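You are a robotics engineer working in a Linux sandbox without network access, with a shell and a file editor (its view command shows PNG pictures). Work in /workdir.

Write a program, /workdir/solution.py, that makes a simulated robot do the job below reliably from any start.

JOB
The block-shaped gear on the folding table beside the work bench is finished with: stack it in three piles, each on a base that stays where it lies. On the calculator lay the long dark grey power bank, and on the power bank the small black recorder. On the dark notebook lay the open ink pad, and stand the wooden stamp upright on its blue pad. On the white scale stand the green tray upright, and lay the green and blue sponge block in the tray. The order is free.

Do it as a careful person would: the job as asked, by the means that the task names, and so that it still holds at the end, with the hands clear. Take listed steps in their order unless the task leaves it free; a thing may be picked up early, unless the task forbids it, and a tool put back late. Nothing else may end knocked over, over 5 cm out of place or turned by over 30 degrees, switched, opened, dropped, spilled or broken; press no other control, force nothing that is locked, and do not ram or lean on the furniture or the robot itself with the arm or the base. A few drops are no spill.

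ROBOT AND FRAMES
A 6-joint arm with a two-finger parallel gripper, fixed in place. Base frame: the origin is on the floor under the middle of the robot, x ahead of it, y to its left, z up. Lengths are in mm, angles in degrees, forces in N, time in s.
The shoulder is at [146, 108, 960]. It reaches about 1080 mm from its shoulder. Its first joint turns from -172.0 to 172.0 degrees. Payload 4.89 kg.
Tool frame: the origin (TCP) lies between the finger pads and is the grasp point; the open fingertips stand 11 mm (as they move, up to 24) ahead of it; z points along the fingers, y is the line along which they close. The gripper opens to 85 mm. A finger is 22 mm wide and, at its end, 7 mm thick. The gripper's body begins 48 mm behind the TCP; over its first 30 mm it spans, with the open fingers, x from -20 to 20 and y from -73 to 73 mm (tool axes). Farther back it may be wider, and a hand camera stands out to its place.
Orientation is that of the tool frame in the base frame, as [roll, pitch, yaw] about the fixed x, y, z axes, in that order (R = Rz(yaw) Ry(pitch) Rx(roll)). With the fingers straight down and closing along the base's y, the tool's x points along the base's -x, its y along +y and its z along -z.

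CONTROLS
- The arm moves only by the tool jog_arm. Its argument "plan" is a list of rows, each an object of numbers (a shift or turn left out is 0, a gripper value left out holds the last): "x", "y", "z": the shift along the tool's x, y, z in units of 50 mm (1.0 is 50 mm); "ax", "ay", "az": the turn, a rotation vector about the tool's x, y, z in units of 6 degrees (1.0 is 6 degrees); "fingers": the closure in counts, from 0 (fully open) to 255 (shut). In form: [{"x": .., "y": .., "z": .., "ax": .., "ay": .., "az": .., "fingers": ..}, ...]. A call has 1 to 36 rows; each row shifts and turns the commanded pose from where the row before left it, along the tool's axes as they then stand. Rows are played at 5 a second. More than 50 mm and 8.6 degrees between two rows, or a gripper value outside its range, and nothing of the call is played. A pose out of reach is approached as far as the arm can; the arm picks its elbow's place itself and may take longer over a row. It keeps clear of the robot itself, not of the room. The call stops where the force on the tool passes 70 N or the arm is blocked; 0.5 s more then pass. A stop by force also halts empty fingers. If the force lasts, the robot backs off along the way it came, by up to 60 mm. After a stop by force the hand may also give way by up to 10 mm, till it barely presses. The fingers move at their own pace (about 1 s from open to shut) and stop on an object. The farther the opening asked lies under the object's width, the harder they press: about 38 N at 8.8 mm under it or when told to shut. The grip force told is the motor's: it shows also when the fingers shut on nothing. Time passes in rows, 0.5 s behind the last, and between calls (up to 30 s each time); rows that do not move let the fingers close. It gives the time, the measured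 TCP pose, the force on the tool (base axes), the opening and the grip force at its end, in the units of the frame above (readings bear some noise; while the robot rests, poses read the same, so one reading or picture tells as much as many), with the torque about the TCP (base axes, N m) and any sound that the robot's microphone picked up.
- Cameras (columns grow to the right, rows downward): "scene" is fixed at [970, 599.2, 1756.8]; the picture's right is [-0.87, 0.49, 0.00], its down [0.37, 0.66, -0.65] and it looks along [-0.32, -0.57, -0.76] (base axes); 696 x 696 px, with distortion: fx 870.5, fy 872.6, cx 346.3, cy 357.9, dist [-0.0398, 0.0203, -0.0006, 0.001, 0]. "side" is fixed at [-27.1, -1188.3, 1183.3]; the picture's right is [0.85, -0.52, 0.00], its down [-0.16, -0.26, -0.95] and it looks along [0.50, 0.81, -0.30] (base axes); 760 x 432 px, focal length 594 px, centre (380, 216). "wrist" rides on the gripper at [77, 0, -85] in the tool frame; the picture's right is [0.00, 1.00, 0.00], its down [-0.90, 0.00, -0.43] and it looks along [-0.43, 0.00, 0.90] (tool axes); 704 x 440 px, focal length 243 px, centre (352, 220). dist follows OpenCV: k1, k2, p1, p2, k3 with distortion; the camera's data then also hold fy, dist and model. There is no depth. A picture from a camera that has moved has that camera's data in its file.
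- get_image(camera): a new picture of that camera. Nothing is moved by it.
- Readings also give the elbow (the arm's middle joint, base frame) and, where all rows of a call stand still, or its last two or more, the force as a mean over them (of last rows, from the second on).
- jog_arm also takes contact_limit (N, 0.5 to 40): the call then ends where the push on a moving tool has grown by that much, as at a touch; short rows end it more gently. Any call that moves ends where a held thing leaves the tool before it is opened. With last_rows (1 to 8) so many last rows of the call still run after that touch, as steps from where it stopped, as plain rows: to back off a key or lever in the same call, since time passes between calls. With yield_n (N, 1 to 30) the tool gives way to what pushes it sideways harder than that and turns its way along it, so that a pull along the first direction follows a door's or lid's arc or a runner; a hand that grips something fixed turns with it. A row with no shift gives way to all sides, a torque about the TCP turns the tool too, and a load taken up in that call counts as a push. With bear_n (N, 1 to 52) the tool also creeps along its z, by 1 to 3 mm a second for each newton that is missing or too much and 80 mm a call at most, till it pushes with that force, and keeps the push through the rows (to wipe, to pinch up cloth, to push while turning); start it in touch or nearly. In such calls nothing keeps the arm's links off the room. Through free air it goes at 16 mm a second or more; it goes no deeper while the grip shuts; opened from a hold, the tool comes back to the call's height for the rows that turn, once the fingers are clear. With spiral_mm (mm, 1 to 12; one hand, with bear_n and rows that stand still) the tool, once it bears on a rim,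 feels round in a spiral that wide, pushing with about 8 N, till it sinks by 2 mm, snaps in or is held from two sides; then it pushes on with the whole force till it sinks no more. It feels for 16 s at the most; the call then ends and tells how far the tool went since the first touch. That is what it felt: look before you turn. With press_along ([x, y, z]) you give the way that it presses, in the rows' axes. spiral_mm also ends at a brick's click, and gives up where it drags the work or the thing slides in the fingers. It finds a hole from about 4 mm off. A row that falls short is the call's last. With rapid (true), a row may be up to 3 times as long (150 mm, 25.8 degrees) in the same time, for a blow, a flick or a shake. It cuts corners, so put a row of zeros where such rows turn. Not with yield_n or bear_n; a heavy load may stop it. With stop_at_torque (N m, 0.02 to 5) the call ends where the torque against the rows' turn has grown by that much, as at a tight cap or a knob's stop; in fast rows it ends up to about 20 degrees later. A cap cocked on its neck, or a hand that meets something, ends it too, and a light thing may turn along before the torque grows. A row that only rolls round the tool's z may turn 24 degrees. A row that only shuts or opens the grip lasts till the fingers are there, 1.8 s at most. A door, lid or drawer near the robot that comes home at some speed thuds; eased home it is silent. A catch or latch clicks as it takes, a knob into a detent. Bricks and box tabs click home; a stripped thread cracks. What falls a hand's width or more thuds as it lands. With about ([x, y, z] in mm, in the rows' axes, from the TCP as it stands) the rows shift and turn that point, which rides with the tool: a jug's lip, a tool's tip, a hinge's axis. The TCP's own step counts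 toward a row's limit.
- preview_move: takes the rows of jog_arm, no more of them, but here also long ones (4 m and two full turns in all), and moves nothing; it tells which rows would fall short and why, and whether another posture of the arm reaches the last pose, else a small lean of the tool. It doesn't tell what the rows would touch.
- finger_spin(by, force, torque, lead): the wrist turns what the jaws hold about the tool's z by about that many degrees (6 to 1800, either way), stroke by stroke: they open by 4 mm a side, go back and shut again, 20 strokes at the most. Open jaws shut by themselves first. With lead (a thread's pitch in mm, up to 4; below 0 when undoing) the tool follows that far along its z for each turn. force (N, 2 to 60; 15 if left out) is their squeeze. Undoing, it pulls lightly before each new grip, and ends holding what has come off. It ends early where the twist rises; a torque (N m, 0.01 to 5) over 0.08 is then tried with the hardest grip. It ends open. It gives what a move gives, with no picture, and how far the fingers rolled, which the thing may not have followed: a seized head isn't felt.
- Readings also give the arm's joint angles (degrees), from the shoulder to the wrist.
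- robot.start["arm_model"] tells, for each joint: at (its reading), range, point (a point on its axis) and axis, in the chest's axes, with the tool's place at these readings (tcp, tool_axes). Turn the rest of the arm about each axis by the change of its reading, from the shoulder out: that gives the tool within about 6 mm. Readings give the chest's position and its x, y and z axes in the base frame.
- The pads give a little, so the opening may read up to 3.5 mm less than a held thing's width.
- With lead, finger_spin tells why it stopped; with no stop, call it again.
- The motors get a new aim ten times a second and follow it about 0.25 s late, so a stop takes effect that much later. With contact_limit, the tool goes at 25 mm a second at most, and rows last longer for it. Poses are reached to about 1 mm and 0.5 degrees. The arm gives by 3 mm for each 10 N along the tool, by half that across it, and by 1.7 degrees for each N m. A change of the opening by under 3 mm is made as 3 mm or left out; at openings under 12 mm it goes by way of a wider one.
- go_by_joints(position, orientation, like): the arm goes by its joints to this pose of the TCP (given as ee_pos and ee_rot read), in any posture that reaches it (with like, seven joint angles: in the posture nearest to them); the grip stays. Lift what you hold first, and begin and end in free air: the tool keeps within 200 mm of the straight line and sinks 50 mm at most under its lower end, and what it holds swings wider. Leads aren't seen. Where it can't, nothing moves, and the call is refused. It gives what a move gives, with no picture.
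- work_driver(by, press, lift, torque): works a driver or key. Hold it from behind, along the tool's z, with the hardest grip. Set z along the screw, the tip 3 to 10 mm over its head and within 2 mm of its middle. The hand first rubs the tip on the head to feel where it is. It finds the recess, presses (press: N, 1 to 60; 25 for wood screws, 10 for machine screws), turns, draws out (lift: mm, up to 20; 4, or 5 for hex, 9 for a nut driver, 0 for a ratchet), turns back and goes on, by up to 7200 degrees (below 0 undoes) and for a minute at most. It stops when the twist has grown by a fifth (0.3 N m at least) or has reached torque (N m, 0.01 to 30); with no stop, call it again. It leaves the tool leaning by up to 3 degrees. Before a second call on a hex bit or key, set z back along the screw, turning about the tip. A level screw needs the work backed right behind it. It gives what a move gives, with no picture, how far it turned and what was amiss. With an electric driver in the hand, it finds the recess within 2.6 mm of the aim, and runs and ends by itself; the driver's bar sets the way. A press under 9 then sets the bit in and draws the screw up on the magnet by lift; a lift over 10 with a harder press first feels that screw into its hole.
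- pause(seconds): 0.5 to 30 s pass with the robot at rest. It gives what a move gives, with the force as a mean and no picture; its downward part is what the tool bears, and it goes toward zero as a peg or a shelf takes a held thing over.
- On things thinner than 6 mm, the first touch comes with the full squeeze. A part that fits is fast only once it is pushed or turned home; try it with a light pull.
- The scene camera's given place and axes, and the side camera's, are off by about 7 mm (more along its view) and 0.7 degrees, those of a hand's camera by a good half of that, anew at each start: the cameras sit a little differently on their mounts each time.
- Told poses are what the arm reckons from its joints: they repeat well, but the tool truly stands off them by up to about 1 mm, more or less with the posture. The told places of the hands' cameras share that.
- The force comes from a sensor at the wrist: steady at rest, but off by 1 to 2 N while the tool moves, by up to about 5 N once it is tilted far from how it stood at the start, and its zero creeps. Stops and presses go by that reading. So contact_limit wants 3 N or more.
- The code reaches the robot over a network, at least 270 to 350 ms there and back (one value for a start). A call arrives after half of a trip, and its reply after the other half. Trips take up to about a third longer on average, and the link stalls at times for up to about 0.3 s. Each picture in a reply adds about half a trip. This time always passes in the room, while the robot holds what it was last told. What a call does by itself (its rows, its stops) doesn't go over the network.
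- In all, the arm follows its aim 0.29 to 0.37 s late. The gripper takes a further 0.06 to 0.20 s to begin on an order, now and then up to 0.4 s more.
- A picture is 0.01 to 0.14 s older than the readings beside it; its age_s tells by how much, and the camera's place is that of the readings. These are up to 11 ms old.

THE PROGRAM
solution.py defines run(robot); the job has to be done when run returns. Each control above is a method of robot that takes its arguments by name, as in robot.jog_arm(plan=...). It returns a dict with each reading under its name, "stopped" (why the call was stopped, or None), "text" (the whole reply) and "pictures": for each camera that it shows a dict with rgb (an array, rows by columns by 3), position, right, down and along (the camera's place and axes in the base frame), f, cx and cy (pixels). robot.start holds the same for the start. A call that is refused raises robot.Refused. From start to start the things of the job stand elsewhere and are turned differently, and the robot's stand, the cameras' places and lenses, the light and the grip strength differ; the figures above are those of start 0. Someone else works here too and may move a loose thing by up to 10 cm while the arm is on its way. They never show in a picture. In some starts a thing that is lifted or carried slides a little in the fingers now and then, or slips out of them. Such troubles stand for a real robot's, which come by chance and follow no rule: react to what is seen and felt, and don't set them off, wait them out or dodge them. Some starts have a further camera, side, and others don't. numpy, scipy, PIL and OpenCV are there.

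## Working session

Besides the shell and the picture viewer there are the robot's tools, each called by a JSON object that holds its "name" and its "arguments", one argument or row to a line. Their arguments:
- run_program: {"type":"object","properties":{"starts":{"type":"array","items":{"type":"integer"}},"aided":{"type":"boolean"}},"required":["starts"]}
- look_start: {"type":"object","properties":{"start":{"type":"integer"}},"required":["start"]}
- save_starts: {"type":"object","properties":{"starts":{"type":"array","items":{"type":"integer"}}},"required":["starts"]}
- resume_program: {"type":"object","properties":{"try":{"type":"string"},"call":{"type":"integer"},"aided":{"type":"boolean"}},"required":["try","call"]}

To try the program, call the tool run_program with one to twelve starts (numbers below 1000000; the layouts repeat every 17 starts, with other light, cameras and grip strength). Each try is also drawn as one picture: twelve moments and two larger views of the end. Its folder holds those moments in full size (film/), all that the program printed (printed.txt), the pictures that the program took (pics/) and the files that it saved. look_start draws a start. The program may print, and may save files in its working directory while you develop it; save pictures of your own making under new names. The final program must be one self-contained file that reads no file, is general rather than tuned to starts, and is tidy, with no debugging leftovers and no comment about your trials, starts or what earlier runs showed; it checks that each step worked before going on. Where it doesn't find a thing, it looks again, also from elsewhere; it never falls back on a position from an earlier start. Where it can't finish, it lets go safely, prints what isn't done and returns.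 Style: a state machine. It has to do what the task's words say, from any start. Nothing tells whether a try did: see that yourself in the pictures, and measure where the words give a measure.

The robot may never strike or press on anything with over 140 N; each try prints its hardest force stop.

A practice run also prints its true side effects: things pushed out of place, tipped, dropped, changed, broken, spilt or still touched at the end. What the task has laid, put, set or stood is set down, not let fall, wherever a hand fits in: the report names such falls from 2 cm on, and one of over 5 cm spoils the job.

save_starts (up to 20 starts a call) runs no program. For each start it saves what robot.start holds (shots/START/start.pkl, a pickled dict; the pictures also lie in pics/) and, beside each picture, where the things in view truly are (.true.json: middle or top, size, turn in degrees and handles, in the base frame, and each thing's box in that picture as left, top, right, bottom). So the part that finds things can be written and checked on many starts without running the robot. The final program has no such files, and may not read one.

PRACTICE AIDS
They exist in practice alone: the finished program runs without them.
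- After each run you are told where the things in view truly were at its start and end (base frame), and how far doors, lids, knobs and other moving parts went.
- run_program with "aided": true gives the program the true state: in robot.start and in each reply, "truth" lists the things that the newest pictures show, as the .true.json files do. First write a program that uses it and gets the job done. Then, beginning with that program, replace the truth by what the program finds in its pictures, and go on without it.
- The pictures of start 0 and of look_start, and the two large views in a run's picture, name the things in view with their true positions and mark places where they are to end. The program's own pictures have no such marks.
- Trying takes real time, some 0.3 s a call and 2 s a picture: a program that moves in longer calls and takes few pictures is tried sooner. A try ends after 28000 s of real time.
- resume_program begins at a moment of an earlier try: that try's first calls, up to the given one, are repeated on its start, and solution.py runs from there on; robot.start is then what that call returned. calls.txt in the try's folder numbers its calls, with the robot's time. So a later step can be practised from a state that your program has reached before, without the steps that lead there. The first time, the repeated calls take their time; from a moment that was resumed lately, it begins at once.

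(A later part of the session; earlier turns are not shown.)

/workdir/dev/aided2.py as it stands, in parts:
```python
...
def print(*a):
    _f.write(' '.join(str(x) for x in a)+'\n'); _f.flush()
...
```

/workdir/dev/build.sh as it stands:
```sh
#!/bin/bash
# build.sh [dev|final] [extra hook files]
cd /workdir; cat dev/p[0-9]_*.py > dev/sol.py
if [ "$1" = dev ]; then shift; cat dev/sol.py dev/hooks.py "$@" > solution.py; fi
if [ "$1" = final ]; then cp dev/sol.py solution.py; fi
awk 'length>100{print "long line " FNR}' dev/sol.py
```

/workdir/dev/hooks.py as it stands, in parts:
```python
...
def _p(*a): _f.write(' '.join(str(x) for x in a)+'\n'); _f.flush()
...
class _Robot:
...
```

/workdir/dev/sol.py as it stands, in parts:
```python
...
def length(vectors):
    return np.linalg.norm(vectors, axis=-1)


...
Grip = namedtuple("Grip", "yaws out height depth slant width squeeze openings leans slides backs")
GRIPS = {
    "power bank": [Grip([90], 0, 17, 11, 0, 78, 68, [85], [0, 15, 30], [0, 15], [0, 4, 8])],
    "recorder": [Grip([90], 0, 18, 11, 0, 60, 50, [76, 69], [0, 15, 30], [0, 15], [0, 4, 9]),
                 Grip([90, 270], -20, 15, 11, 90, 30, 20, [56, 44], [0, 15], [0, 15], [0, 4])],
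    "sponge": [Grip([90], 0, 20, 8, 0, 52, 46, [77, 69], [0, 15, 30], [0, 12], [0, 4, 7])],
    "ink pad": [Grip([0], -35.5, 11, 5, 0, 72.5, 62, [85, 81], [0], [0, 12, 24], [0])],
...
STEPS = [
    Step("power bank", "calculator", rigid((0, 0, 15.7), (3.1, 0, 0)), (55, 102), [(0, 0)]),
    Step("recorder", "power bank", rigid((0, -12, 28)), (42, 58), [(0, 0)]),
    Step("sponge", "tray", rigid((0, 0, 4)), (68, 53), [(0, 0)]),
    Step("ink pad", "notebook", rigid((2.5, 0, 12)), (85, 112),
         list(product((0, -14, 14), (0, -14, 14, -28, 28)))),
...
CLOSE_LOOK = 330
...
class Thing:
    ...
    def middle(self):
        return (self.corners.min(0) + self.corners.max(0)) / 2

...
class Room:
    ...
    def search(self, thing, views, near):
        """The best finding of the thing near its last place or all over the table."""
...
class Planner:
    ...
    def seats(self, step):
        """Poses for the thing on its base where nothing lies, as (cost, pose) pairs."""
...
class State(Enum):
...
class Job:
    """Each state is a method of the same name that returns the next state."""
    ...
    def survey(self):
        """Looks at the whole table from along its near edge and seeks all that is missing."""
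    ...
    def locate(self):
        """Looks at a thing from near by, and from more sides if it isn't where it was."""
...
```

```bash
cd /workdir; cat > dev/t_slips.py <<'E'
import re,glob,sys,collections,numpy as np
C=collections.defaultdict(collections.Counter); Z=collections.defaultdict(list); G=collections.defaultdict(list)
for f in sorted(glob.glob('/workdir/runs/*/out.txt')):
    run=f.split('/')[-2]
    if not (sys.argv[1]<=run[:3]<=sys.argv[2]): continue
    txt=open(f).read()
    if 'DROP' in txt: continue
    st=th=None; ev=[]; z0=None; seen=[]
    for l in txt.splitlines():
        m=re.match(r'([A-Z_]+) (power bank|recorder|sponge|ink pad|stamp|tray)',l)
        if m:
            if st=='CARRY' and m[1]=='RELEASE': C[th]['slip']+=1; ev.append(th)
            st,th=m[1],m[2]
            if st=='CARRY': C[th]['carry']+=1
        m=re.search(r'jog.*?\[([-\d.]+), ([-\d.]+), ([-\d.]+)\].*F \[.*?, .*?, (.*?)\] w ([\d.]+) ([\d.]+)',l)
        if m:
            if st=='GRIP': G[th].append((float(m[3])-z0,float(m[4]),float(m[5]),float(m[6])))
            z0=float(m[3])
        m=re.search(r'held (.*?) at .* err \[(.*?)\]',l)
        if m and m[1]==th:
            e=[float(x) for x in m[2].split(',')]; Z[th].append(e[2])
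            if e[2]>5.5 or np.hypot(*e[:2])>4.5: seen.append((th,e))
    if ev or seen: print(run,ev,seen[:4])
for t in C: print(t,dict(C[t]),'held dz',np.round(np.percentile(Z[t],[5,50,75,95,100]),1),'grip dz,Fz,w,force',np.round(np.median(G[t],0),1))
E
python dev/t_slips.py 006 030 | cut -c1-250
```

```text
007_start10 ['power bank', 'ink pad'] [('sponge', [-0.3, 1.6, 5.6]), ('sponge', [-0.1, 1.7, 5.7]), ('sponge', [0.8, 2.3, 5.6]), ('sponge', [0.6, 0.8, 5.8])]
007_start15 [] [('sponge', [0.4, 0.8, 6.1]), ('sponge', [-0.4, 0.8, 6.7]), ('sponge', [-0.6, -1.0, 5.8]), ('sponge', [0.3, -0.8, 5.9])]
007_start2 ['power bank', 'recorder', 'ink pad'] [('ink pad', [-1.4, 0.5, 6.3])]
007_start3 ['power bank'] [('sponge', [-0.4, -0.2, 6.4])]
008_start14 [] [('sponge', [-0.2, -0.7, 6.2])]
008_start8 [] [('sponge', [-1.5, 0.0, 6.1])]
009_start1 [] [('sponge', [-1.4, 0.0, 6.0]), ('stamp', [3.1, -4.8, 0.1]), ('stamp', [2.7, -4.2, 0.7])]
009_start12 [] [('sponge', [-0.4, 0.1, 5.9])]
009_start13 [] [('sponge', [0.2, 0.1, 5.9])]
009_start28 ['ink pad'] [('ink pad', [-1.1, -0.5, 6.4]), ('ink pad', [-1.6, -1.5, 6.8])]
009_start9 [] [('sponge', [-0.6, 0.1, 5.8])]
010_start17 ['ink pad', 'tray'] [('power bank', [0.5, 0.3, 6.5]), ('recorder', [0.1, 4.8, 13.9])]
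010_start18 ['ink pad', 'tray', 'sponge'] [('sponge', [-1.5, -0.2, 6.3])]
010_start20 [] [('sponge', [0.2, -0.1, 6.2])]
010_start24 [] [('sponge', [-0.7, -0.3, 5.8])]
010_start26 ['tray', 'tray'] [('power bank', [0.1, -1.1, 6.7]), ('sponge', [-0.1, -0.1, 5.9]), ('tray', [0.5, -2.4, 12.5]), ('tray', [1.1, -2.0, 12.2])]
010_start27 [] [('sponge', [-1.1, -0.4, 6.2])]
010_start29 ['power bank', 'recorder', 'ink pad'] []
011_start17 ['recorder'] [('ink pad', [-0.3, 0.7, 7.7]), ('ink pad', [-0.5, 0.9, 8.2])]
011_start18 ['ink pad'] [('sponge', [-0.3, 0.2, 5.6]), ('tray', [-1.7, -1.2, 5.6]), ('tray', [-0.9, -1.2, 6.1])]
011_start26 [] [('ink pad', [1.3, 1.0, 8.6]), ('ink pad', [1.1, 0.6, 8.4])]
015_start38 [] [('sponge', [-1.5, -0.2, 5.6])]
016_start38 [] [('sponge', [-0.2, -0.0, 6.1])]
018_start41 [] [('sponge', [0.1, 0.8, 5.8]), ('sponge', [-0.5, -0.4, 6.3]), ('ink pad', [-1.6, -1.0, 8.5]), ('ink pad', [-0.9, -1.6, 9.5])]
018_start45 ['power bank', 'ink pad'] [('ink pad', [-1.6, 1.0, 7.4]), ('ink pad', [-1.7, 1.6, 7.9])]
018_start48 [] [('sponge', [0.1, -0.2, 6.2]), ('sponge', [-0.7, 0.6, 6.0])]
018_start49 [] [('sponge', [0.9, -0.5, 5.7])]
018_start50 [] [('sponge', [0.1, -0.3, 6.3]), ('sponge', [0.0, -0.8, 6.2])]
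018_start51 [] [('sponge', [-0.3, -0.2, 5.6])]
018_start52 [] [('power bank', [-0.3, 0.5, 5.6]), ('ink pad', [-0.5, 0.3, 8.0]), ('ink pad', [-1.1, 0.8, 7.4]), ('ink pad', [-1.2, 0.3, 7.3])]
020_start1000 [] [('sponge', [-0.2, -0.4, 6.1]), ('sponge', [-0.4, -0.8, 6.1]), ('ink pad', [0.1, -0.3, 6.4]), ('ink pad', [-0.6, -0.5, 7.3])]
030_start1012 [] [('sponge', [-1.7, 1.1, 5.8])]
030_start1019 ['ink pad', 'ink pad', 'ink pad', 'ink pad'] []
030_start65 [] [('sponge', [0.8, 1.1, 6.3]), ('sponge', [0.7, 0.4, 6.8])]
030_start67 [] [('sponge', [0.7, 0.4, 5.8])]
030_start68 ['ink pad'] [('tray', [0.7, -1.6, 5.7]), ('tray', [0.3, -1.1, 5.8])]
030_start69 [] [('sponge', [-0.1, -1.0, 5.8])]
power bank {'carry': 64, 'slip': 5} held dz [-0.9  0.4  0.8  4.7  6.7] grip dz,Fz,w,force [ 0.2  0.7 78.  29. ]
recorder {'carry': 66, 'slip': 3} held dz [-0.8  0.3  0.8  4.2 13.9] grip dz,Fz,w,force [ 0.2  0.6 60.  30.6]
sponge {'carry': 77, 'slip': 1} held dz [4.3 5.5 5.8 6.3 6.8] grip dz,Fz,w,force [ 1.8  3.8 48.   6. ]
ink pad {'carry': 70, 'slip': 13} held dz [2.4 3.5 4.  7.8 9.5] grip dz,Fz,w,force [ 2.6  4.8 72.4 27.7]
stamp {'carry': 57} held dz [-1.8 -0.7  0.   0.7  1.3] grip dz,Fz,w,force [ 0.2  0.6 28.3 26.1]
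tray {'carry': 64, 'slip': 4} held dz [-1.1 -0.1  0.5  6.2 15.5] grip dz,Fz,w,force [ 0.1  0.4  2.8 27.3]
```

```bash
cd /workdir
cat > dev/padtest.py <<'E'

_V={'old':Grip([0], -35.5, 11, 5, 0, 72.5, 62, [85, 81], [0], [0], [0]),
    'deep':Grip([0], -34, 9, 5, 0, 76, 62, [85], [0], [0], [0])}
def run(robot):
    j=Job(_Robot(robot)); j.survey(); pad=j.room.things['ink pad']; home=pad.pose.copy(); tally=Counter()
    nb=STEPS[3]
    for k in range(_CYCLES):
        name=list(_V)[k%len(_V)]; GRIPS['ink pad']=[_V[name]]
        for _ in range(3):
            j.thing=pad
            if pad.missing or pad.seen_from>CLOSE_LOOK: j.locate()
        if pad.missing: break
        far=length(pad.middle[:2]-home[:2,3])>300
        j.step=None if far else nb
        j.goals=(lambda:[(0,home)]) if far else (lambda:j.planner.seats(nb))
        s=State.APPROACH; _p('VARIANT',name)
        while s is not State.CHOOSE:
            was=s; s=getattr(j,s.name.lower())()
            if was is State.GRIP: tally[name,'w',round(j.arm.opening)]+=1
            if was is State.CARRY: tally[name,s.name]+=1
    print(sorted(tally.items(),key=str))
E
echo "_CYCLES=6" > /tmp/cyc.py; bash dev/build.sh dev /tmp/cyc.py dev/padtest.py
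```

```text
(no output)
```

{"name": "run_program", "arguments": {
  "starts": [1019],
  "aided": true
}}

```text
start 1019: the program ran to its end; ended at 256 s after 119 calls; force stops 0; side effects: none; picture: runs/031_start1019/film.png
truly, at the start (base frame, mm): power bank middle [566.0, -34.0, 714.0], turned -173.0 degrees; calculator middle [740.0, -100.0, 710.0], turned 0.0 degrees; small recorder middle [603.0, -194.0, 715.0], turned 24.0 degrees; ink pad middle [634.0, -533.0, 708.0], turned 63.0 degrees; notebook middle [950.0, 100.0, 706.0], turned -90.0 degrees; rubber stamp middle [587.0, 233.0, 734.0], turned 106.0 degrees; ink pad top [666.0, -550.0, 714.0], turned 63.0 degrees; green parts tray middle [750.0, -300.0, 717.0], turned -90.0 degrees; kitchen scale pan top [750.0, 138.0, 718.0], turned 0.0 degrees; sponge middle [629.0, -347.0, 716.0]; pass tray top [750.0, -300.0, 704.0], turned -90.0 degrees; power bank key middle [549.0, -96.0, 728.0], slid to -0.0 (shut 0.0, open 2.0)
truly, at the end (base frame, mm): power bank middle [566.0, -34.0, 714.0], turned -173.0 degrees; calculator middle [740.0, -100.0, 710.0], turned 0.0 degrees; small recorder middle [603.0, -194.0, 715.0], turned 24.0 degrees; ink pad middle [634.0, -532.0, 708.0], turned 63.0 degrees; notebook middle [950.0, 100.0, 706.0], turned -90.0 degrees; rubber stamp middle [587.0, 233.0, 734.0], turned 106.0 degrees; ink pad top [666.0, -548.0, 714.0], turned 63.0 degrees; green parts tray middle [750.0, -300.0, 717.0], turned -90.0 degrees; kitchen scale pan top [750.0, 138.0, 718.0], turned 0.0 degrees; sponge middle [629.0, -347.0, 716.0]; pass tray top [750.0, -300.0, 704.0], turned -90.0 degrees; sticky notes middle [660.0, -720.0, 705.0], turned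 -90.0 degrees; dish cloth middle [921.0, -541.0, 701.0], its own corners [[755.0, -394.0, 701.0], [774.0, -696.0, 702.0], [1077.0, -683.0, 701.0], [1058.0, -381.0, 703.0]], 100% lying open; folding table middle [799.0, -251.0, 350.0], turned -84.0 degrees; desk fan middle [939.0, -215.0, 899.0], turned 10.0 degrees
truly, parts that move: power bank key slides from 0 (shut) to 2 (open) mm: -0 at the start, -0 to -0 on the way, -0 at the end; desk fan vanes turns from 0 (shut) to 180 (open) degrees: -0 at the start, -0 to -0 on the way, -0 at the end; desk fan speed dial turns from 0 (shut) to 120 (open) degrees: 0 at the start, 0 to 0 on the way, 0 at the end; kitchen scale tare button slides from 0 (shut) to 2 (open) mm: -0 at the start, -0 to -0 on the way, -0 at the end
The ink pad slipped from the fingers.
[(('deep', 'SET_DOWN'), 3), (('deep', 'w', 76), 3), (('old', 'RELEASE'), 1), (('old', 'SET_DOWN'), 2), (('old', 'w', 72), 3)]
```

```bash
cd /workdir; grep -A14 "^REACH ink" runs/031_start1019/out.txt | grep "jog\|held\|^REACH" | cut -c1-200
```

```text
REACH ink pad notebook cpu 13
    #15 jog 7 {'contact_limit': 6}  [666.8, -549.8, 721.3] [-179.7, 0.0, 62.3] F [0.0, -0.3, 0.2] w 85.2 0.0 t 40.7  
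    #17 jog 1  69 [666.5, -550.4, 724.5] [-179.7, 0.1, 62.4] F [-1.1, 1.7, 6.7] w 72.5 22.7 t 43.0  
    #18 jog 3   [666.7, -550.0, 740.9] [-179.8, 0.0, 62.3] F [0.1, -0.1, -0.7] w 72.5 21.6 t 45.2  
    #19 jog 30   [850.8, 4.6, 765.3] [179.6, 0.2, -123.5] F [-0.3, -0.3, -0.4] w 72.5 22.0 t 52.4  
      held ink pad at [880.0, -15.0, 743.0] tilt 0 err [0.1, 0.2, 3.9] yaw -0.5 truetilt 1
    #21 jog 6   [916.4, 97.2, 753.6] [-179.7, -0.3, -89.7] F [-0.4, 0.7, -0.1] w 72.5 21.5 t 55.5  
      held ink pad at [952.0, 97.0, 732.0] tilt 0 err [-0.3, -0.7, 3.6] yaw 0.3 truetilt 0
REACH ink pad None cpu 16
    #33 jog 7 {'contact_limit': 6}  [919.2, 97.6, 731.2] [179.7, 0.1, -89.3] F [0.2, 0.1, 0.8] w 85.2 0.1 t 76.4  
    #35 jog 1  69 [919.4, 98.0, 732.1] [179.9, 0.1, -89.3] F [-0.6, 0.2, 2.9] w 76.0 22.9 t 79.1  
    #36 jog 3   [919.0, 97.5, 750.4] [179.7, 0.1, -89.3] F [0.2, -0.5, -0.3] w 76.0 23.0 t 81.2  
    #37 jog 35   [631.3, -434.5, 763.8] [180.0, -0.1, 97.1] F [0.3, 0.3, -0.4] w 76.0 22.8 t 89.2  
      held ink pad at [598.0, -439.0, 745.0] tilt 0 err [0.8, -0.7, 0.8] yaw 0.1 truetilt 0
    #39 jog 6   [665.7, -548.4, 738.4] [179.9, 0.1, 62.7] F [0.2, 0.0, -0.2] w 72.5 21.2 t 92.3  
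REACH ink pad notebook cpu 19
    #53 jog 7 {'contact_limit': 6}  [666.3, -547.3, 721.9] [179.9, 0.0, 62.5] F [0.1, -0.1, 0.5] w 84.9 0.0 t 120.1  
    #55 jog 1  69 [666.3, -547.6, 724.5] [-179.6, 0.1, 62.8] F [0.5, -0.6, 5.3] w 72.5 22.9 t 122.5  
    #56 jog 3   [666.1, -547.3, 741.9] [-179.8, 0.0, 62.8] F [0.5, 0.1, -0.7] w 72.5 22.7 t 124.6  
    #57 jog 30   [852.5, 2.8, 764.4] [179.9, 0.1, -123.8] F [-0.4, -0.2, -0.2] w 72.5 22.8 t 131.9  
      held ink pad at [882.0, -17.0, 743.0] tilt 0 err [-0.2, 0.2, 7.2] yaw 0.2 truetilt 1
    #59 jog 6   [882.8, 68.8, 759.2] [-180.0, -0.2, -102.8] F [-0.3, 0.0, 1.0] w 62.0 0.1 t 134.5 stopped in row 4: the held thing left the tool; the commanded pose is now the measured one 
    #60 jog 1  0 [882.7, 68.8, 759.3] [180.0, -0.2, -102.9] F [-0.4, -0.2, 0.7] w 85.2 0.0 t 136.3  
    #61 jog 1   [882.8, 68.8, 759.3] [180.0, -0.2, -102.9] F [-0.3, 0.1, 0.9] w 85.2 0.1 t 137.6  
REACH ink pad None cpu 23
    #71 jog 8 {'contact_limit': 6}  [874.3, 29.1, 735.5] [178.0, -0.2, -114.0] F [0.5, 0.3, -0.1] w 85.2 0.0 t 155.8  
    #73 jog 1  69 [874.3, 29.1, 735.6] [178.0, -0.2, -114.0] F [0.0, -0.3, 0.5] w 76.0 22.7 t 158.2  
    #74 jog 3   [874.0, 29.2, 755.8] [178.0, -0.2, -114.0] F [-0.4, 0.0, -0.3] w 76.0 22.4 t 160.2  
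    #75 jog 26   [630.9, -434.5, 763.1] [-179.4, 0.0, 96.8] F [0.5, 0.3, 0.3] w 76.0 22.8 t 166.4  
      held ink pad at [597.0, -439.0, 745.0] tilt 1 err [0.3, -0.5, 0.5] yaw -0.2 truetilt 1
    #77 jog 6   [665.7, -548.8, 738.5] [179.8, -0.3, 62.7] F [0.4, 0.3, -0.5] w 76.0 22.9 t 169.7  
      held ink pad at [636.0, -533.0, 720.0] tilt 0 err [0.8, -0.3, 1.4] yaw -0.3 truetilt 0
REACH ink pad notebook cpu 26
    #91 jog 7 {'contact_limit': 6}  [667.8, -549.9, 720.9] [-179.9, -0.3, 62.6] F [-0.2, 0.0, 1.1] w 85.2 0.0 t 198.4  
    #93 jog 1  69 [668.1, -550.5, 724.4] [-179.8, 0.3, 62.6] F [0.9, -1.0, 5.2] w 72.5 21.5 t 200.7  
    #94 jog 3   [667.8, -548.6, 741.3] [-179.9, 0.2, 62.6] F [0.2, -0.3, -0.6] w 72.5 21.4 t 202.8  
    #95 jog 30   [849.9, 1.4, 765.8] [-180.0, 0.3, -123.9] F [0.1, 0.2, 0.9] w 72.5 21.3 t 209.9  
      held ink pad at [879.0, -18.0, 744.0] tilt 0 err [0.2, 0.8, 7.7] yaw 0.1 truetilt 1
    #97 jog 6   [914.0, 97.0, 753.1] [-179.8, 0.0, -89.8] F [-0.5, 0.1, 0.5] w 72.5 21.6 t 213.0  
      held ink pad at [950.0, 97.0, 732.0] tilt 0 err [0.3, 0.1, 8.1] yaw 0.2 truetilt 0
REACH ink pad None cpu 28
    #109 jog 7 {'contact_limit': 6}  [915.9, 97.0, 730.3] [179.8, 0.0, -89.2] F [-0.1, 0.2, 1.1] w 84.9 0.1 t 233.5  
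    #111 jog 1  69 [916.3, 96.7, 732.0] [-180.0, 0.0, -89.2] F [-1.1, 0.3, 3.2] w 76.0 22.3 t 235.9  
    #112 jog 3   [915.7, 97.0, 750.6] [179.7, 0.0, -89.2] F [0.3, -0.1, 0.0] w 76.0 22.8 t 238.0  
    #113 jog 35   [629.4, -434.1, 764.1] [179.5, 0.3, 96.6] F [0.5, 0.0, -0.1] w 72.5 23.0 t 246.0  
      held ink pad at [596.0, -438.0, 745.0] tilt 1 err [3.0, -1.0, 11.8] yaw 0.6 truetilt 1
    #115 jog 6   [665.5, -548.6, 738.2] [-179.4, -0.1, 63.1] F [0.0, 0.4, -0.1] w 72.5 22.5 t 249.2  
```

```bash
cd /workdir; wc -l dev/p*.py; cat dev/build.sh; cat dev/ed.py
```

```text
  118 dev/p1_geometry.py
  203 dev/p2_shapes.py
  276 dev/p3_vision.py
  278 dev/p4_world.py
  104 dev/p5_arm.py
  254 dev/p6_plan.py
  320 dev/p7_machine.py
   21 dev/padtest.py
 1574 total
#!/bin/bash
# build.sh [dev|final] [extra hook files]
cd /workdir; cat dev/p[0-9]_*.py > dev/sol.py
if [ "$1" = dev ]; then shift; cat dev/sol.py dev/hooks.py "$@" > solution.py; fi
if [ "$1" = final ]; then cp dev/sol.py solution.py; fi
awk 'length>100{print "long line " FNR}' dev/sol.py
def sub(p,a,b):
    import glob
    p=glob.glob(f'/workdir/dev/{p}*.py')[0]; s=open(p).read(); assert s.count(a)==1,(p,a,s.count(a)); open(p,'w').write(s.replace(a,b))
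def cut(p,a,b,new):
    import glob
    p=glob.glob(f'/workdir/dev/{p}*.py')[0]; s=open(p).read(); i=s.index(a); j=s.index(b,i) if b else len(s); open(p,'w').write(s[:i]+new+s[j:])
```

```bash
cd /workdir; cat dev/p4*.py
```

```text
# ---------------------------------------------------------------- the job

# A grip closes along the thing's y, turned by one of the yaws. The pads hold at (out, height),
# depth behind their tips and slanted like the faces they hold. The tool may lean about the
# closing line, slide along the pads and be drawn back. squeeze is the opening asked to hold.
Grip = namedtuple("Grip", "yaws out height depth slant width squeeze openings leans slides backs")

GRIPS = {
    "power bank": [Grip([90], 0, 17, 11, 0, 78, 68, [85], [0, 15, 30], [0, 15], [0, 4, 8])],
    "recorder": [Grip([90], 0, 18, 11, 0, 60, 50, [76, 69], [0, 15, 30], [0, 15], [0, 4, 9]),
                 Grip([90, 270], -20, 15, 11, 90, 30, 20, [56, 44], [0, 15], [0, 15], [0, 4])],
    "sponge": [Grip([90], 0, 20, 8, 0, 52, 46, [77, 69], [0, 15, 30], [0, 12], [0, 4, 7])],
    "ink pad": [Grip([0], -35.5, 11, 5, 0, 72.5, 62, [85, 81], [0], [0, 12, 24], [0])],
    "stamp": [Grip(range(0, 180, 30), 0, 55, 17, 0, 28, 18, [52, 40], [0, 20, 45, 60, 70], [0],
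                   [0, 4, 8])],
    "tray": [Grip([0, 180], 51, 24, 11, -10, 3, 0, [26, 16], [0, 15], [0, 20], [0, 5]),
             Grip([90, 270], 66, 24, 11, -10, 3, 0, [26, 16], [0, 15], [0, 15], [0, 5])],
}

# The thing goes onto the seat, a pose on its base, at one of the offsets, and is to lie
# within the area, given by its half sizes.
Step = namedtuple("Step", "thing base seat area offsets")

STEPS = [
    Step("power bank", "calculator", rigid((0, 0, 15.7), (3.1, 0, 0)), (55, 102), [(0, 0)]),
    Step("recorder", "power bank", rigid((0, -12, 28)), (42, 58), [(0, 0)]),
    Step("sponge", "tray", rigid((0, 0, 4)), (68, 53), [(0, 0)]),
    Step("ink pad", "notebook", rigid((2.5, 0, 12)), (85, 112),
         list(product((0, -14, 14), (0, -14, 14, -28, 28)))),
    Step("stamp", "ink pad", rigid((0, -36, 14)), (49, 30.5), [(0, 0), (-14, 0), (14, 0)]),
    Step("tray", "scale", rigid((0, 18, 18)), (88, 88), [(0, 0)]),
]


def slack(step, on_seat):
    """How far within the area the thing stays at this pose, given from the seat."""
    corners = apply(on_seat, corners_of(SHAPES[step.thing]))
    return (step.area - abs(corners[:, :2])).min()


# ---------------------------------------------------------------- the room

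CLEAR, CERTAIN, LIKELY, UNLIKELY = 0.7, 0.55, 0.36, 0.27
CLEARLY_BETTER = 0.16
CLOSE_LOOK = 330
LEVELS = (0, 18, 36)
FAN_HEAD_HEIGHT, FAN_HEAD_RADIUS = 265, 142

Finding = namedtuple("Finding", "support share pose")


def merit(finding):
    return finding.support * ramp(finding.share, 0.2, 0.5)


class Table:
    """The yellow table top: a rectangle that is found in pictures."""

    def __init__(self, views, top):
        cell = 5.0
        flat = grid((0, -1300), (1400, 1300), cell)
        sights = [Sight(view, view.blank) for view in views]
        yellow = (overhead(sights, flat, top, YELLOW) > 0.1).astype(np.uint8)
        yellow = cv2.morphologyEx(yellow, cv2.MORPH_OPEN, np.ones((3, 3)))
        _, patches = cv2.connectedComponents(cv2.dilate(yellow, np.ones((9, 9))))
        nearness = yellow * ramp(length(flat), 1300, 700)
        patch = np.bincount(patches.ravel(), nearness.ravel()).argmax()
        middle, size, yaw = cv2.minAreaRect(flat[(patches == patch) & (yellow > 0)].astype("f4"))
        self.top, self.half = top, np.array(size) / 2
        self.pose = rigid((*middle, top), yaw * UP)
        self.parts = [solid(YELLOW, block(*np.outer(self.half, (-1, 1)), [0]))]

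    def margin(self, points):
        """How far these points are within the table's edge."""
        local = (points[..., :2] - self.pose[:2, 3]) @ self.pose[:2, :2]
        return (self.half - abs(local)).min(-1)

    def grid(self, cell):
        corners = apply(self.pose, corners_of(self.parts))[:, :2]
        return grid(corners.min(0) - 100, corners.max(0) + 100, cell)


class Thing:
    """A thing's last pose, from how near and how well it was seen, and if it has gone since."""

    def __init__(self, name):
        self.name, self.parts = name, SHAPES[name]
        self.pose, self.seen_from, self.support, self.missing = None, np.inf, 1.0, True

    @property
    def corners(self):
        return apply(self.pose, corners_of(self.parts))

    @property
    def middle(self):
        return (self.corners.min(0) + self.corners.max(0)) / 2

    def carries(self, other):
        """Whether the other thing lies on this one."""
        footprint = cv2.convexHull(self.corners[:, :2].astype(np.float32))[:, 0]
        return (other.corners[:, 2].min() > self.corners[:, 2].min() + 2
                and inside(footprint, other.middle[:2]))


class Room:
    """The table and the things on it, as the pictures show them."""

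    def __init__(self, table):
        self.table, self.held = table, []
        self.things = {name: Thing(name) for name in SHAPES}

    def others(self, *things):
        """All things with a known pose but these."""
        return [other for other in self.things.values()
                if other.pose is not None and other not in things]

    def things_of(self, step):
        return self.things[step.thing], self.things[step.base]

    def is_done(self, step):
        thing, base = self.things_of(step)
        if thing.missing or base.missing:
            return False
        on_seat = inverse(base.pose @ step.seat) @ thing.pose
        return slack(step, on_seat) > 0 and tilt_of(on_seat) < 8 and abs(on_seat[2, 3]) < 7

    def riders(self, thing):
        if thing.pose is None:
            return []
        return [other for other in self.others(thing, *self.held) if thing.carries(other)]

    def terrain(self, *without):
        return Terrain.of(self.others(*without, *self.held), self.table.top)

    def fan_head(self):
        fan = self.things["fan"].pose
        return None if fan is None else place_of(fan) + FAN_HEAD_HEIGHT * UP

    def sights(self, thing, views, pose=None):
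        """The views with their backdrops for the thing at about this pose, or above all else."""
        top = np.inf if pose is None else apply(pose, corners_of(thing.parts))[:, 2].max()
        others = [other for other in self.others(thing) if not other.missing]
        others.sort(key=lambda other: other.corners[:, 2].max())
        sights = []
        for view in views:
            backdrop = view.blank.copy()
            view.paint(backdrop, self.table.parts, self.table.pose)
            for other in others:
                hides = other in self.held or other.corners[:, 2].max() > top + 5
                view.paint(backdrop, other.parts, other.pose, HIDDEN if hides else None)
            backdrop[view.blank == HIDDEN] = HIDDEN
            sights.append(Sight(view, backdrop))
        return sights

    def judge(self, thing, pose, views, freedom, spans):
        """Fits the thing to the views, beginning at this pose."""
        sights = self.sights(thing, views, pose)
        pose = fit(thing.parts, pose, sights, freedom, spans)
        return Finding(*support(thing.parts, pose, sights), pose)

    def polish(self, thing, finding, views, margin):
        """This finding, unless a fit that begins a little aside beats it by the margin."""
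        if finding.support > CLEAR:
            return finding
        pose, swing = finding.pose, np.degrees(22 / length(corners_of(thing.parts)[:, :2]).max())
        starts = [shifted(pose, by) for by in disc(9, 0)[::3]]
        starts += [turned(pose, share * swing * UP, place_of(pose)) for share in (-1, 1, 2)]
        rivals = [self.judge(thing, start, views, FLAT, NARROW) for start in starts]
        return max([finding] + rivals,
                   key=lambda one: one.support * one.share + margin * (one is finding))

    def way_round(self, thing, pose, views):
        """This pose, or the same after a half turn if that is where the thing's marks show."""
        marks = [part for part in thing.parts if part.kind == MARK]
        if not marks:
            return pose
        sights, other = self.sights(thing, views, pose), pose @ rigid(turn=180 * UP)
        gain = support(marks, other, sights)[0] - support(marks, pose, sights)[0]
        return other if gain > 0.2 else pose

    def note(self, thing, finding, views):
        """Takes the pose as the thing's; if it has moved, its riders have gone with it."""
        pose = finding.pose
        if thing.pose is not None and length(place_of(pose) - place_of(thing.pose)) > 12:
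            for rider in self.riders(thing):
                rider.pose, rider.seen_from = pose @ inverse(thing.pose) @ rider.pose, np.inf
        thing.pose = self.way_round(thing, pose, views)
        thing.support, thing.missing = finding.support, False
        thing.seen_from = min(length(view.eye - thing.middle) for view in views)

    def candidates(self, thing, views, near):
        """Groups of rough poses for the thing: upright, on its base, and other ways up."""
        flat, sights = self.table.grid(4.0), self.sights(thing, views)
        allowed = self.table.margin(flat) > 0
        if near:
            allowed &= length(flat - thing.middle[:2]) < 150
        for level in self.table.top + np.array(LEVELS):
            yield likely_poses(thing.parts, rigid(), sights, flat, level, allowed)
        for step in STEPS:
            base = self.things[step.base]
            if step.thing == thing.name and not base.missing:
                yield [base.pose @ step.seat @ rigid(turn=yaw * UP) for yaw in range(0, 360, 30)]
        for turn, level in product(OTHER_RESTS.get(thing.name, []), LEVELS[:2]):
            rest = rigid(turn=turn)
            yield likely_poses(thing.parts, rest, sights, flat, self.table.top + level, allowed)

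    def search(self, thing, views, near):
        """The best finding of the thing near its last place or all over the table."""
        terrain = self.terrain(thing, *self.riders(thing))

        def at_rest(pose):
            for spans in (WIDE, NARROW):
                finding = self.judge(thing, terrain.settle(thing.parts, pose), views, FLAT, spans)
                pose = finding.pose
            on_table = self.table.margin(apply(pose, corners_of(thing.parts)).mean(0)) > 0
            return finding._replace(support=finding.support * on_table)

        findings = [at_rest(thing.pose)] if near else []
        for poses in self.candidates(thing, views, near):
            findings += map(at_rest, poses)
            findings.sort(key=merit, reverse=True)
            if merit(findings[0]) > CERTAIN and not toppled(findings[0].pose):
                break
        best = self.polish(thing, findings[0], views, 0)
        if near and len(views) > 1 and (best.support < CERTAIN or tilt_of(best.pose) > 5):
            for start in findings[:3]:
                leaning = self.judge(thing, start.pose, views, LOOSE, WIDE + NARROW)
                if length(leaning.pose[2, :3] - start.pose[2, :3]) > 0.07:
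                    best = max(best, leaning._replace(support=leaning.support - 0.04), key=merit)
        return best

    def find(self, thing, views, near):
        """Seeks the thing and notes where it is, or may be; tells how sure that is."""
        best = self.search(thing, views, near)
        thing.missing = True
        if merit(best) > LIKELY:
            self.note(thing, best, views)
        elif thing.pose is None or not near and merit(best) > UNLIKELY:
            thing.pose = best.pose
        return merit(best)

    def refit(self, thing, view):
        """The finding of the thing close to where it is thought to be."""
        finding = self.judge(thing, thing.pose, [view], FLAT, NARROW)
        rough = CLOSE_LOOK < thing.seen_from < np.inf
        return self.polish(thing, finding, [view], 0 if rough else CLEARLY_BETTER)

    def confirm(self, thing, view):
        """Checks that the thing is where it was, and follows it if it is seen to have moved."""
        finding = self.refit(thing, view)
        if finding.support < CERTAIN:
            rival = self.search(thing, [view], near=True)
            if merit(rival) > max(finding.support + CLEARLY_BETTER, LIKELY):
                finding = rival
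        thing.missing = True
        if finding.support > np.clip(0.7 * thing.support, 0.8 * UNLIKELY, UNLIKELY):
            self.note(thing, finding, [view])

    def update(self, view, focus=None):
        """Confirms the thing in focus and checks each other thing that the view shows well."""
        if focus and not focus.missing:
            self.confirm(focus, view)
        for thing in sorted(self.others(focus, *self.held), key=lambda thing: -thing.middle[2]):
            sightline = view.eye - thing.middle
            if thing.missing or length(sightline) > 420 or unit(sightline)[2] < 0.72:
                continue
            before = self.judge(thing, thing.pose, [view], FLAT, ())
            if before.share < 0.45:
                continue
            after = self.refit(thing, view)
            clearer = (after.share > 0.7 and length(sightline) < thing.seen_from
                       and (after.support > 0.8 * thing.support or thing.seen_from > CLOSE_LOOK))
            if after.support > LIKELY and (clearer or after.support > before.support + 0.25):
                self.note(thing, after, [view])
            elif after.support < UNLIKELY * ramp(after.share, 0, 0.7) and not self.riders(thing):
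                thing.missing = True
```

```bash
cd /workdir; cat dev/p7*.py
```

```text
# ---------------------------------------------------------------- the state machine

TABLE_TOP = 700.0
SURVEY_HEIGHTS, OVERVIEW_DISTANCE = (300, 220, 260), 310
TRAVEL_STEP, CARRY_STEP, LIFT_STEP, REACH_STEP, TOUCH_STEP = 45, 24, 10, 3.5, 1.8
SLIDING_FORCE = 9
MAX_ATTEMPTS, MAX_SEARCHES, MAX_STATES = 10, 3, 600


class State(Enum):
    SURVEY = auto()
    CHOOSE = auto()
    LOCATE = auto()
    APPROACH = auto()
    SLIDE = auto()
    REACH = auto()
    GRIP = auto()
    CARRY = auto()
    SET_DOWN = auto()
    RELEASE = auto()
    INSPECT = auto()
    WITHDRAW = auto()
    FINISHED = auto()


FINAL_CHECKS = (State.INSPECT, State.WITHDRAW)


class Job:
    """Each state is a method of the same name that returns the next state."""

    def __init__(self, robot):
        self.arm, pictures = Arm(robot), robot.start["pictures"]
        self.start_views = [View(pictures["scene"]), View(pictures["wrist"], tool=self.arm.tool)]
        self.room = Room(Table(self.start_views, TABLE_TOP))
        fan = self.room.things["fan"]
        if self.room.find(fan, self.start_views, near=False) <= LIKELY:
            fan.pose = None
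        self.planner = Planner(self.arm, self.room)
        self.mount, self.surveys, self.checks = None, 0, iter(FINAL_CHECKS)
        self.attempts, self.searches = Counter(), Counter()
        self.thing = self.step = self.hold = self.stance = None
        self.failed, self.in_hand = [], []

    # ------------------------------------------------------------ helpers

    def move(self, *poses, step, **options):
        """Moves the arm, and with it what it holds."""
        arrived = self.arm.move(*poses, step=step, **options)
        for thing, in_hand in zip(self.room.held, self.in_hand):
            thing.pose = self.arm.tool @ in_hand
        return arrived

    def travel(self, goal):
        """Takes the empty hand up, over the things and down to the goal."""
        path = self.planner.route(goal)
        if path[0][2, 3] > self.arm.tool[2, 3] + 10:
            self.move(path[0], step=CARRY_STEP)
        return self.move(*path, step=TRAVEL_STEP)

    def look(self, focus=None):
        view = View(self.arm.picture(), self.mount, self.arm.tool, self.arm.opening)
        self.room.update(view, focus)
        return view

    def clear_of_thing(self, tool):
        """This pose drawn back till the fingertips are above the thing."""
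        tips = apply(tool, corners_of(pad_shapes(self.stance.opening)))[:, 2].min()
        rise = max(self.thing.corners[:, 2].max() + 15 - tips, 0)
        return shifted(tool, way_out(tool) * rise / way_out(tool)[2])

    def goals(self):
        """Where the thing may go: onto its base or, without a step, onto the bare table."""
        return self.planner.seats(self.step) if self.step else self.planner.free_places(self.thing)

    def plan(self):
        return self.planner.taking(self.thing, self.goals(), self.failed)

    def hindrance(self):
        """The loose thing but for which the step could be planned, else the step's own thing."""
        for step in STEPS:
            other = self.room.things[step.thing]
            if other not in self.room.things_of(self.step) and not self.room.is_done(step):
                pose, other.pose = other.pose, None
                plan = self.plan()
                other.pose = pose
                if plan:
                    return other
        return self.thing

    def begin(self, step):
        """Takes on the step, or first the clearing away of what lies in its way."""
        thing, base = self.room.things_of(step)
        earlier = STEPS[:STEPS.index(step)]
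        along = [other.thing for other in earlier if other.base == step.thing]
        in_way = [rider for rider in self.room.riders(thing) + self.room.riders(base)
                  if rider is not thing and rider.name in GRIPS and rider.name not in along]
        self.thing, self.step = thing, step
        if in_way:
            self.thing, self.step = max(in_way, key=lambda rider: rider.middle[2]), None
        if self.attempts[step.thing]:
            print(f"The {step.thing} is not yet in its place on the {step.base}; trying again.")
        self.attempts[step.thing] += 1
        self.checks = iter(FINAL_CHECKS)

    # ------------------------------------------------------------ states

    def survey(self):
        """Looks at the whole table from along its near edge and seeks all that is missing."""
        height, tools, pictures = SURVEY_HEIGHTS[self.surveys % len(SURVEY_HEIGHTS)], [], []
        self.surveys += 1
        self.arm.set_opening(FULL_OPENING)
        for _ in range(7):
            ahead = [station for station in self.planner.stations(height)
                     if all(length(place_of(station - tool)) > 130 for tool in tools)]
            if not ahead:
                break
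            self.travel(min(ahead, key=lambda station: station[1, 3]))
            tools.append(self.arm.tool)
            pictures.append(self.arm.picture())
            mount = measure_mount(pictures, tools[0]) if self.surveys == 1 else self.mount
            views = [View(picture, mount, tool) for picture, tool in zip(pictures, tools)]
            self.mount = mount
            if self.surveys == 1:
                self.room.table = Table(self.start_views + views, TABLE_TOP)
        table = Table(views, TABLE_TOP)
        if self.surveys == 1 or table.half.prod() > self.room.table.half.prod():
            self.room.table = table
        for thing in self.room.things.values():
            if thing.missing or self.surveys == 1:
                self.room.find(thing, views, near=False)
        return State.CHOOSE

    def choose(self):
        """Picks the first step that isn't done, once all before it has been seen to be."""
        for thing in self.room.things.values():
            if thing.missing and self.searches[thing.name] < MAX_SEARCHES:
                self.thing = thing
                return State.LOCATE
        undone = []
        for step in STEPS:
            thing, base = self.room.things_of(step)
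            if not (thing.missing or base.missing):
                for sought in (base, thing):
                    if sought.seen_from > CLOSE_LOOK:
                        self.thing = sought
                        return State.LOCATE
                if self.room.is_done(step):
                    continue
                ready = step.base not in undone and tilt_of(base.pose) < 8
                if ready and self.attempts[step.thing] < MAX_ATTEMPTS:
                    self.begin(step)
                    return State.APPROACH
            undone.append(step.thing)
        return next(self.checks, State.FINISHED)

    def locate(self):
        """Looks at a thing from near by, and from more sides if it isn't where it was."""
        thing, views = self.thing, []
        for distance in (240, 270, 220):
            eyes, side, axis = [view.eye for view in views], UP, thing.pose[:3, 2]
            if eyes and toppled(thing.pose):
                side = unit(UP - 3 * axis * np.sign(axis @ (eyes[-1] - thing.middle)))
            self.travel(self.planner.viewpoint(thing.middle, distance, side, eyes))
            self.arm.set_opening(FULL_OPENING)
            views.append(self.look(thing))
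            if len(views) == 1 and not thing.missing:
                break
            sure = self.room.find(thing, views, near=True) > CERTAIN
            if sure and len(views) > 1 and not toppled(thing.pose):
                break
        if thing.missing:
            self.searches[thing.name] += 1
            return State.SURVEY
        return State.CHOOSE

    def approach(self):
        """Brings the open fingers above the thing and aims them by a picture from there."""
        for looks in range(4):
            plan = self.plan()
            if plan is None and self.step:
                self.thing, self.step = self.hindrance(), None
                return State.APPROACH
            if plan is None:
                return State.SLIDE
            self.hold, self.stance = plan
            above = self.clear_of_thing(self.stance.tool)
            miss = inverse(self.arm.tool) @ above
            if looks and length(place_of(miss)) < 18 and length(turn_of(miss)) < 18:
                self.arm.set_opening(self.stance.opening)
                return State.REACH if self.move(above, step=LIFT_STEP) else State.CHOOSE
            if not (self.travel(above) and self.move(above, step=CARRY_STEP / 2, contact_limit=8)):
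                print(f"The hand was stopped on its way to the {self.thing.name}.")
                self.thing.missing = True
                break
            self.look(self.thing)
            if self.thing.missing:
                break
        return State.CHOOSE

    def slide(self):
        """Presses lightly on a thing that the fingers don't fit round and slides it clear."""
        way = self.planner.sliding(self.thing)
        if way and self.travel(way[0]):
            start, shift = way
            self.arm.set_opening(SLIDING_OPENING)
            self.move(shifted(start, 22 * UP), step=LIFT_STEP, contact_limit=6)
            touched = not self.move(shifted(start, -12 * UP), step=TOUCH_STEP, contact_limit=4)
            if touched and length(place_of(self.arm.tool - start)) < 20:
                self.move(self.arm.tool, step=TOUCH_STEP, bear_n=SLIDING_FORCE)
                self.move(shifted(self.arm.tool, shift), step=TOUCH_STEP, bear_n=SLIDING_FORCE)
            self.move(shifted(self.arm.tool, 30 * UP), step=LIFT_STEP)
        self.thing.missing = True
        return State.CHOOSE

    def reach(self):
        """Lowers the fingers round the thing and makes sure that it is still there."""
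        self.move(self.stance.tool, step=REACH_STEP, contact_limit=6)
        if length(place_of(self.arm.tool - self.stance.tool)) < 4.5:
            self.look(self.thing)
            miss = inverse(self.arm.tool) @ self.thing.pose @ self.hold.pose
            if not self.thing.missing and length(place_of(miss)) < 7:
                return State.GRIP
        self.failed.append(self.stance.tool)
        return State.RELEASE

    def grip(self):
        """Closes the fingers and checks by their opening what they hold."""
        grip, thing = self.hold.grip, self.thing
        self.arm.set_opening(grip.squeeze)
        if not self.arm.holding or self.arm.opening > grip.width + 5.5:
            self.failed.append(self.stance.tool)
            return State.RELEASE
        self.room.held = [thing] + self.room.riders(thing)
        self.in_hand = [inverse(thing.pose @ self.hold.pose) @ held.pose for held in self.room.held]
        self.failed = []
        return State.CARRY

    def carry(self):
        """Carries the thing low to above its goal, with a look at the base on the way."""
        for leg in range(5):
            terrains = self.planner.surroundings()
            _, stance = self.planner.putting(self.hold, self.arm.tool, self.goals(), terrains)
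            if stance is None or self.step and self.room.things_of(self.step)[1].missing:
                if self.step is None:
                    break
                self.step = None
                continue
            self.stance = stance
            miss = inverse(self.arm.tool) @ stance.tool
            if leg and length(place_of(self.arm.tool - stance.tool)[:2]) < 2.5:
                if length(turn_of(miss)) < 3:
                    break
            path = self.planner.route(stance.tool)
            if leg == 0:
                self.move(path[0], step=LIFT_STEP)
            if self.arm.holding:
                self.move(*(path[:-12] if len(path) > 24 else path), step=CARRY_STEP)
            if not self.arm.holding:
                return State.RELEASE
            self.look()
        return State.SET_DOWN

    def set_down(self):
        """Lowers the thing till it is felt to stand."""
        depth = self.thing.corners[:, 2].min() - self.room.table.top + 5
        self.move(shifted(self.arm.tool, -depth * UP), step=TOUCH_STEP, contact_limit=4)
        return State.RELEASE

    def release(self):
        """Opens the fingers and draws them away; what may have moved has to be seen again."""
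        lost = not (self.room.held and self.arm.holding)
        if lost:
            mishap = "slipped from" if self.room.held else "was missed by"
            print(f"The {self.thing.name} {mishap} the fingers.")
        self.arm.set_opening(self.stance.opening)
        for other in self.room.others():
            if lost and length(other.middle - self.thing.middle) < 150:
                other.seen_from = np.inf
        if self.room.held:
            resting = self.room.terrain().settle(self.thing.parts, self.thing.pose)
            sinking = resting @ inverse(self.thing.pose)
            for thing in self.room.held:
                thing.pose, thing.seen_from = sinking @ thing.pose, np.inf
            self.room.held = []
        self.thing.missing = lost or self.step is None
        self.move(self.clear_of_thing(self.arm.tool), step=LIFT_STEP)
        return State.CHOOSE

    def inspect(self):
        """Has everything that was stacked looked at once more."""
        for step in STEPS:
            self.room.things[step.thing].seen_from = np.inf
        return State.CHOOSE

    def withdraw(self):
        """Takes the hand well above the piles and sees from there that all still lies in place."""
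        middle = np.mean([self.room.things[step.thing].middle for step in STEPS], 0)
        self.travel(self.planner.viewpoint(middle, OVERVIEW_DISTANCE))
        self.look()
        return State.CHOOSE


def run(robot):
    job, state = Job(robot), State.SURVEY
    try:
        for _ in range(MAX_STATES):
            state = getattr(job, state.name.lower())()
            if state is State.FINISHED:
                break
    except Exception as fault:
        print(f"Stopped by a fault in the state {state.name}: {fault!r}")
    if job.room.held:
        job.set_down()
        job.release()
    undone = [step for step in STEPS if not job.room.is_done(step)]
    for step in undone:
        print(f"Not done: the {step.thing} is not in its place on the {step.base}.")
    if not undone:
        print("All three piles are stacked.")
```

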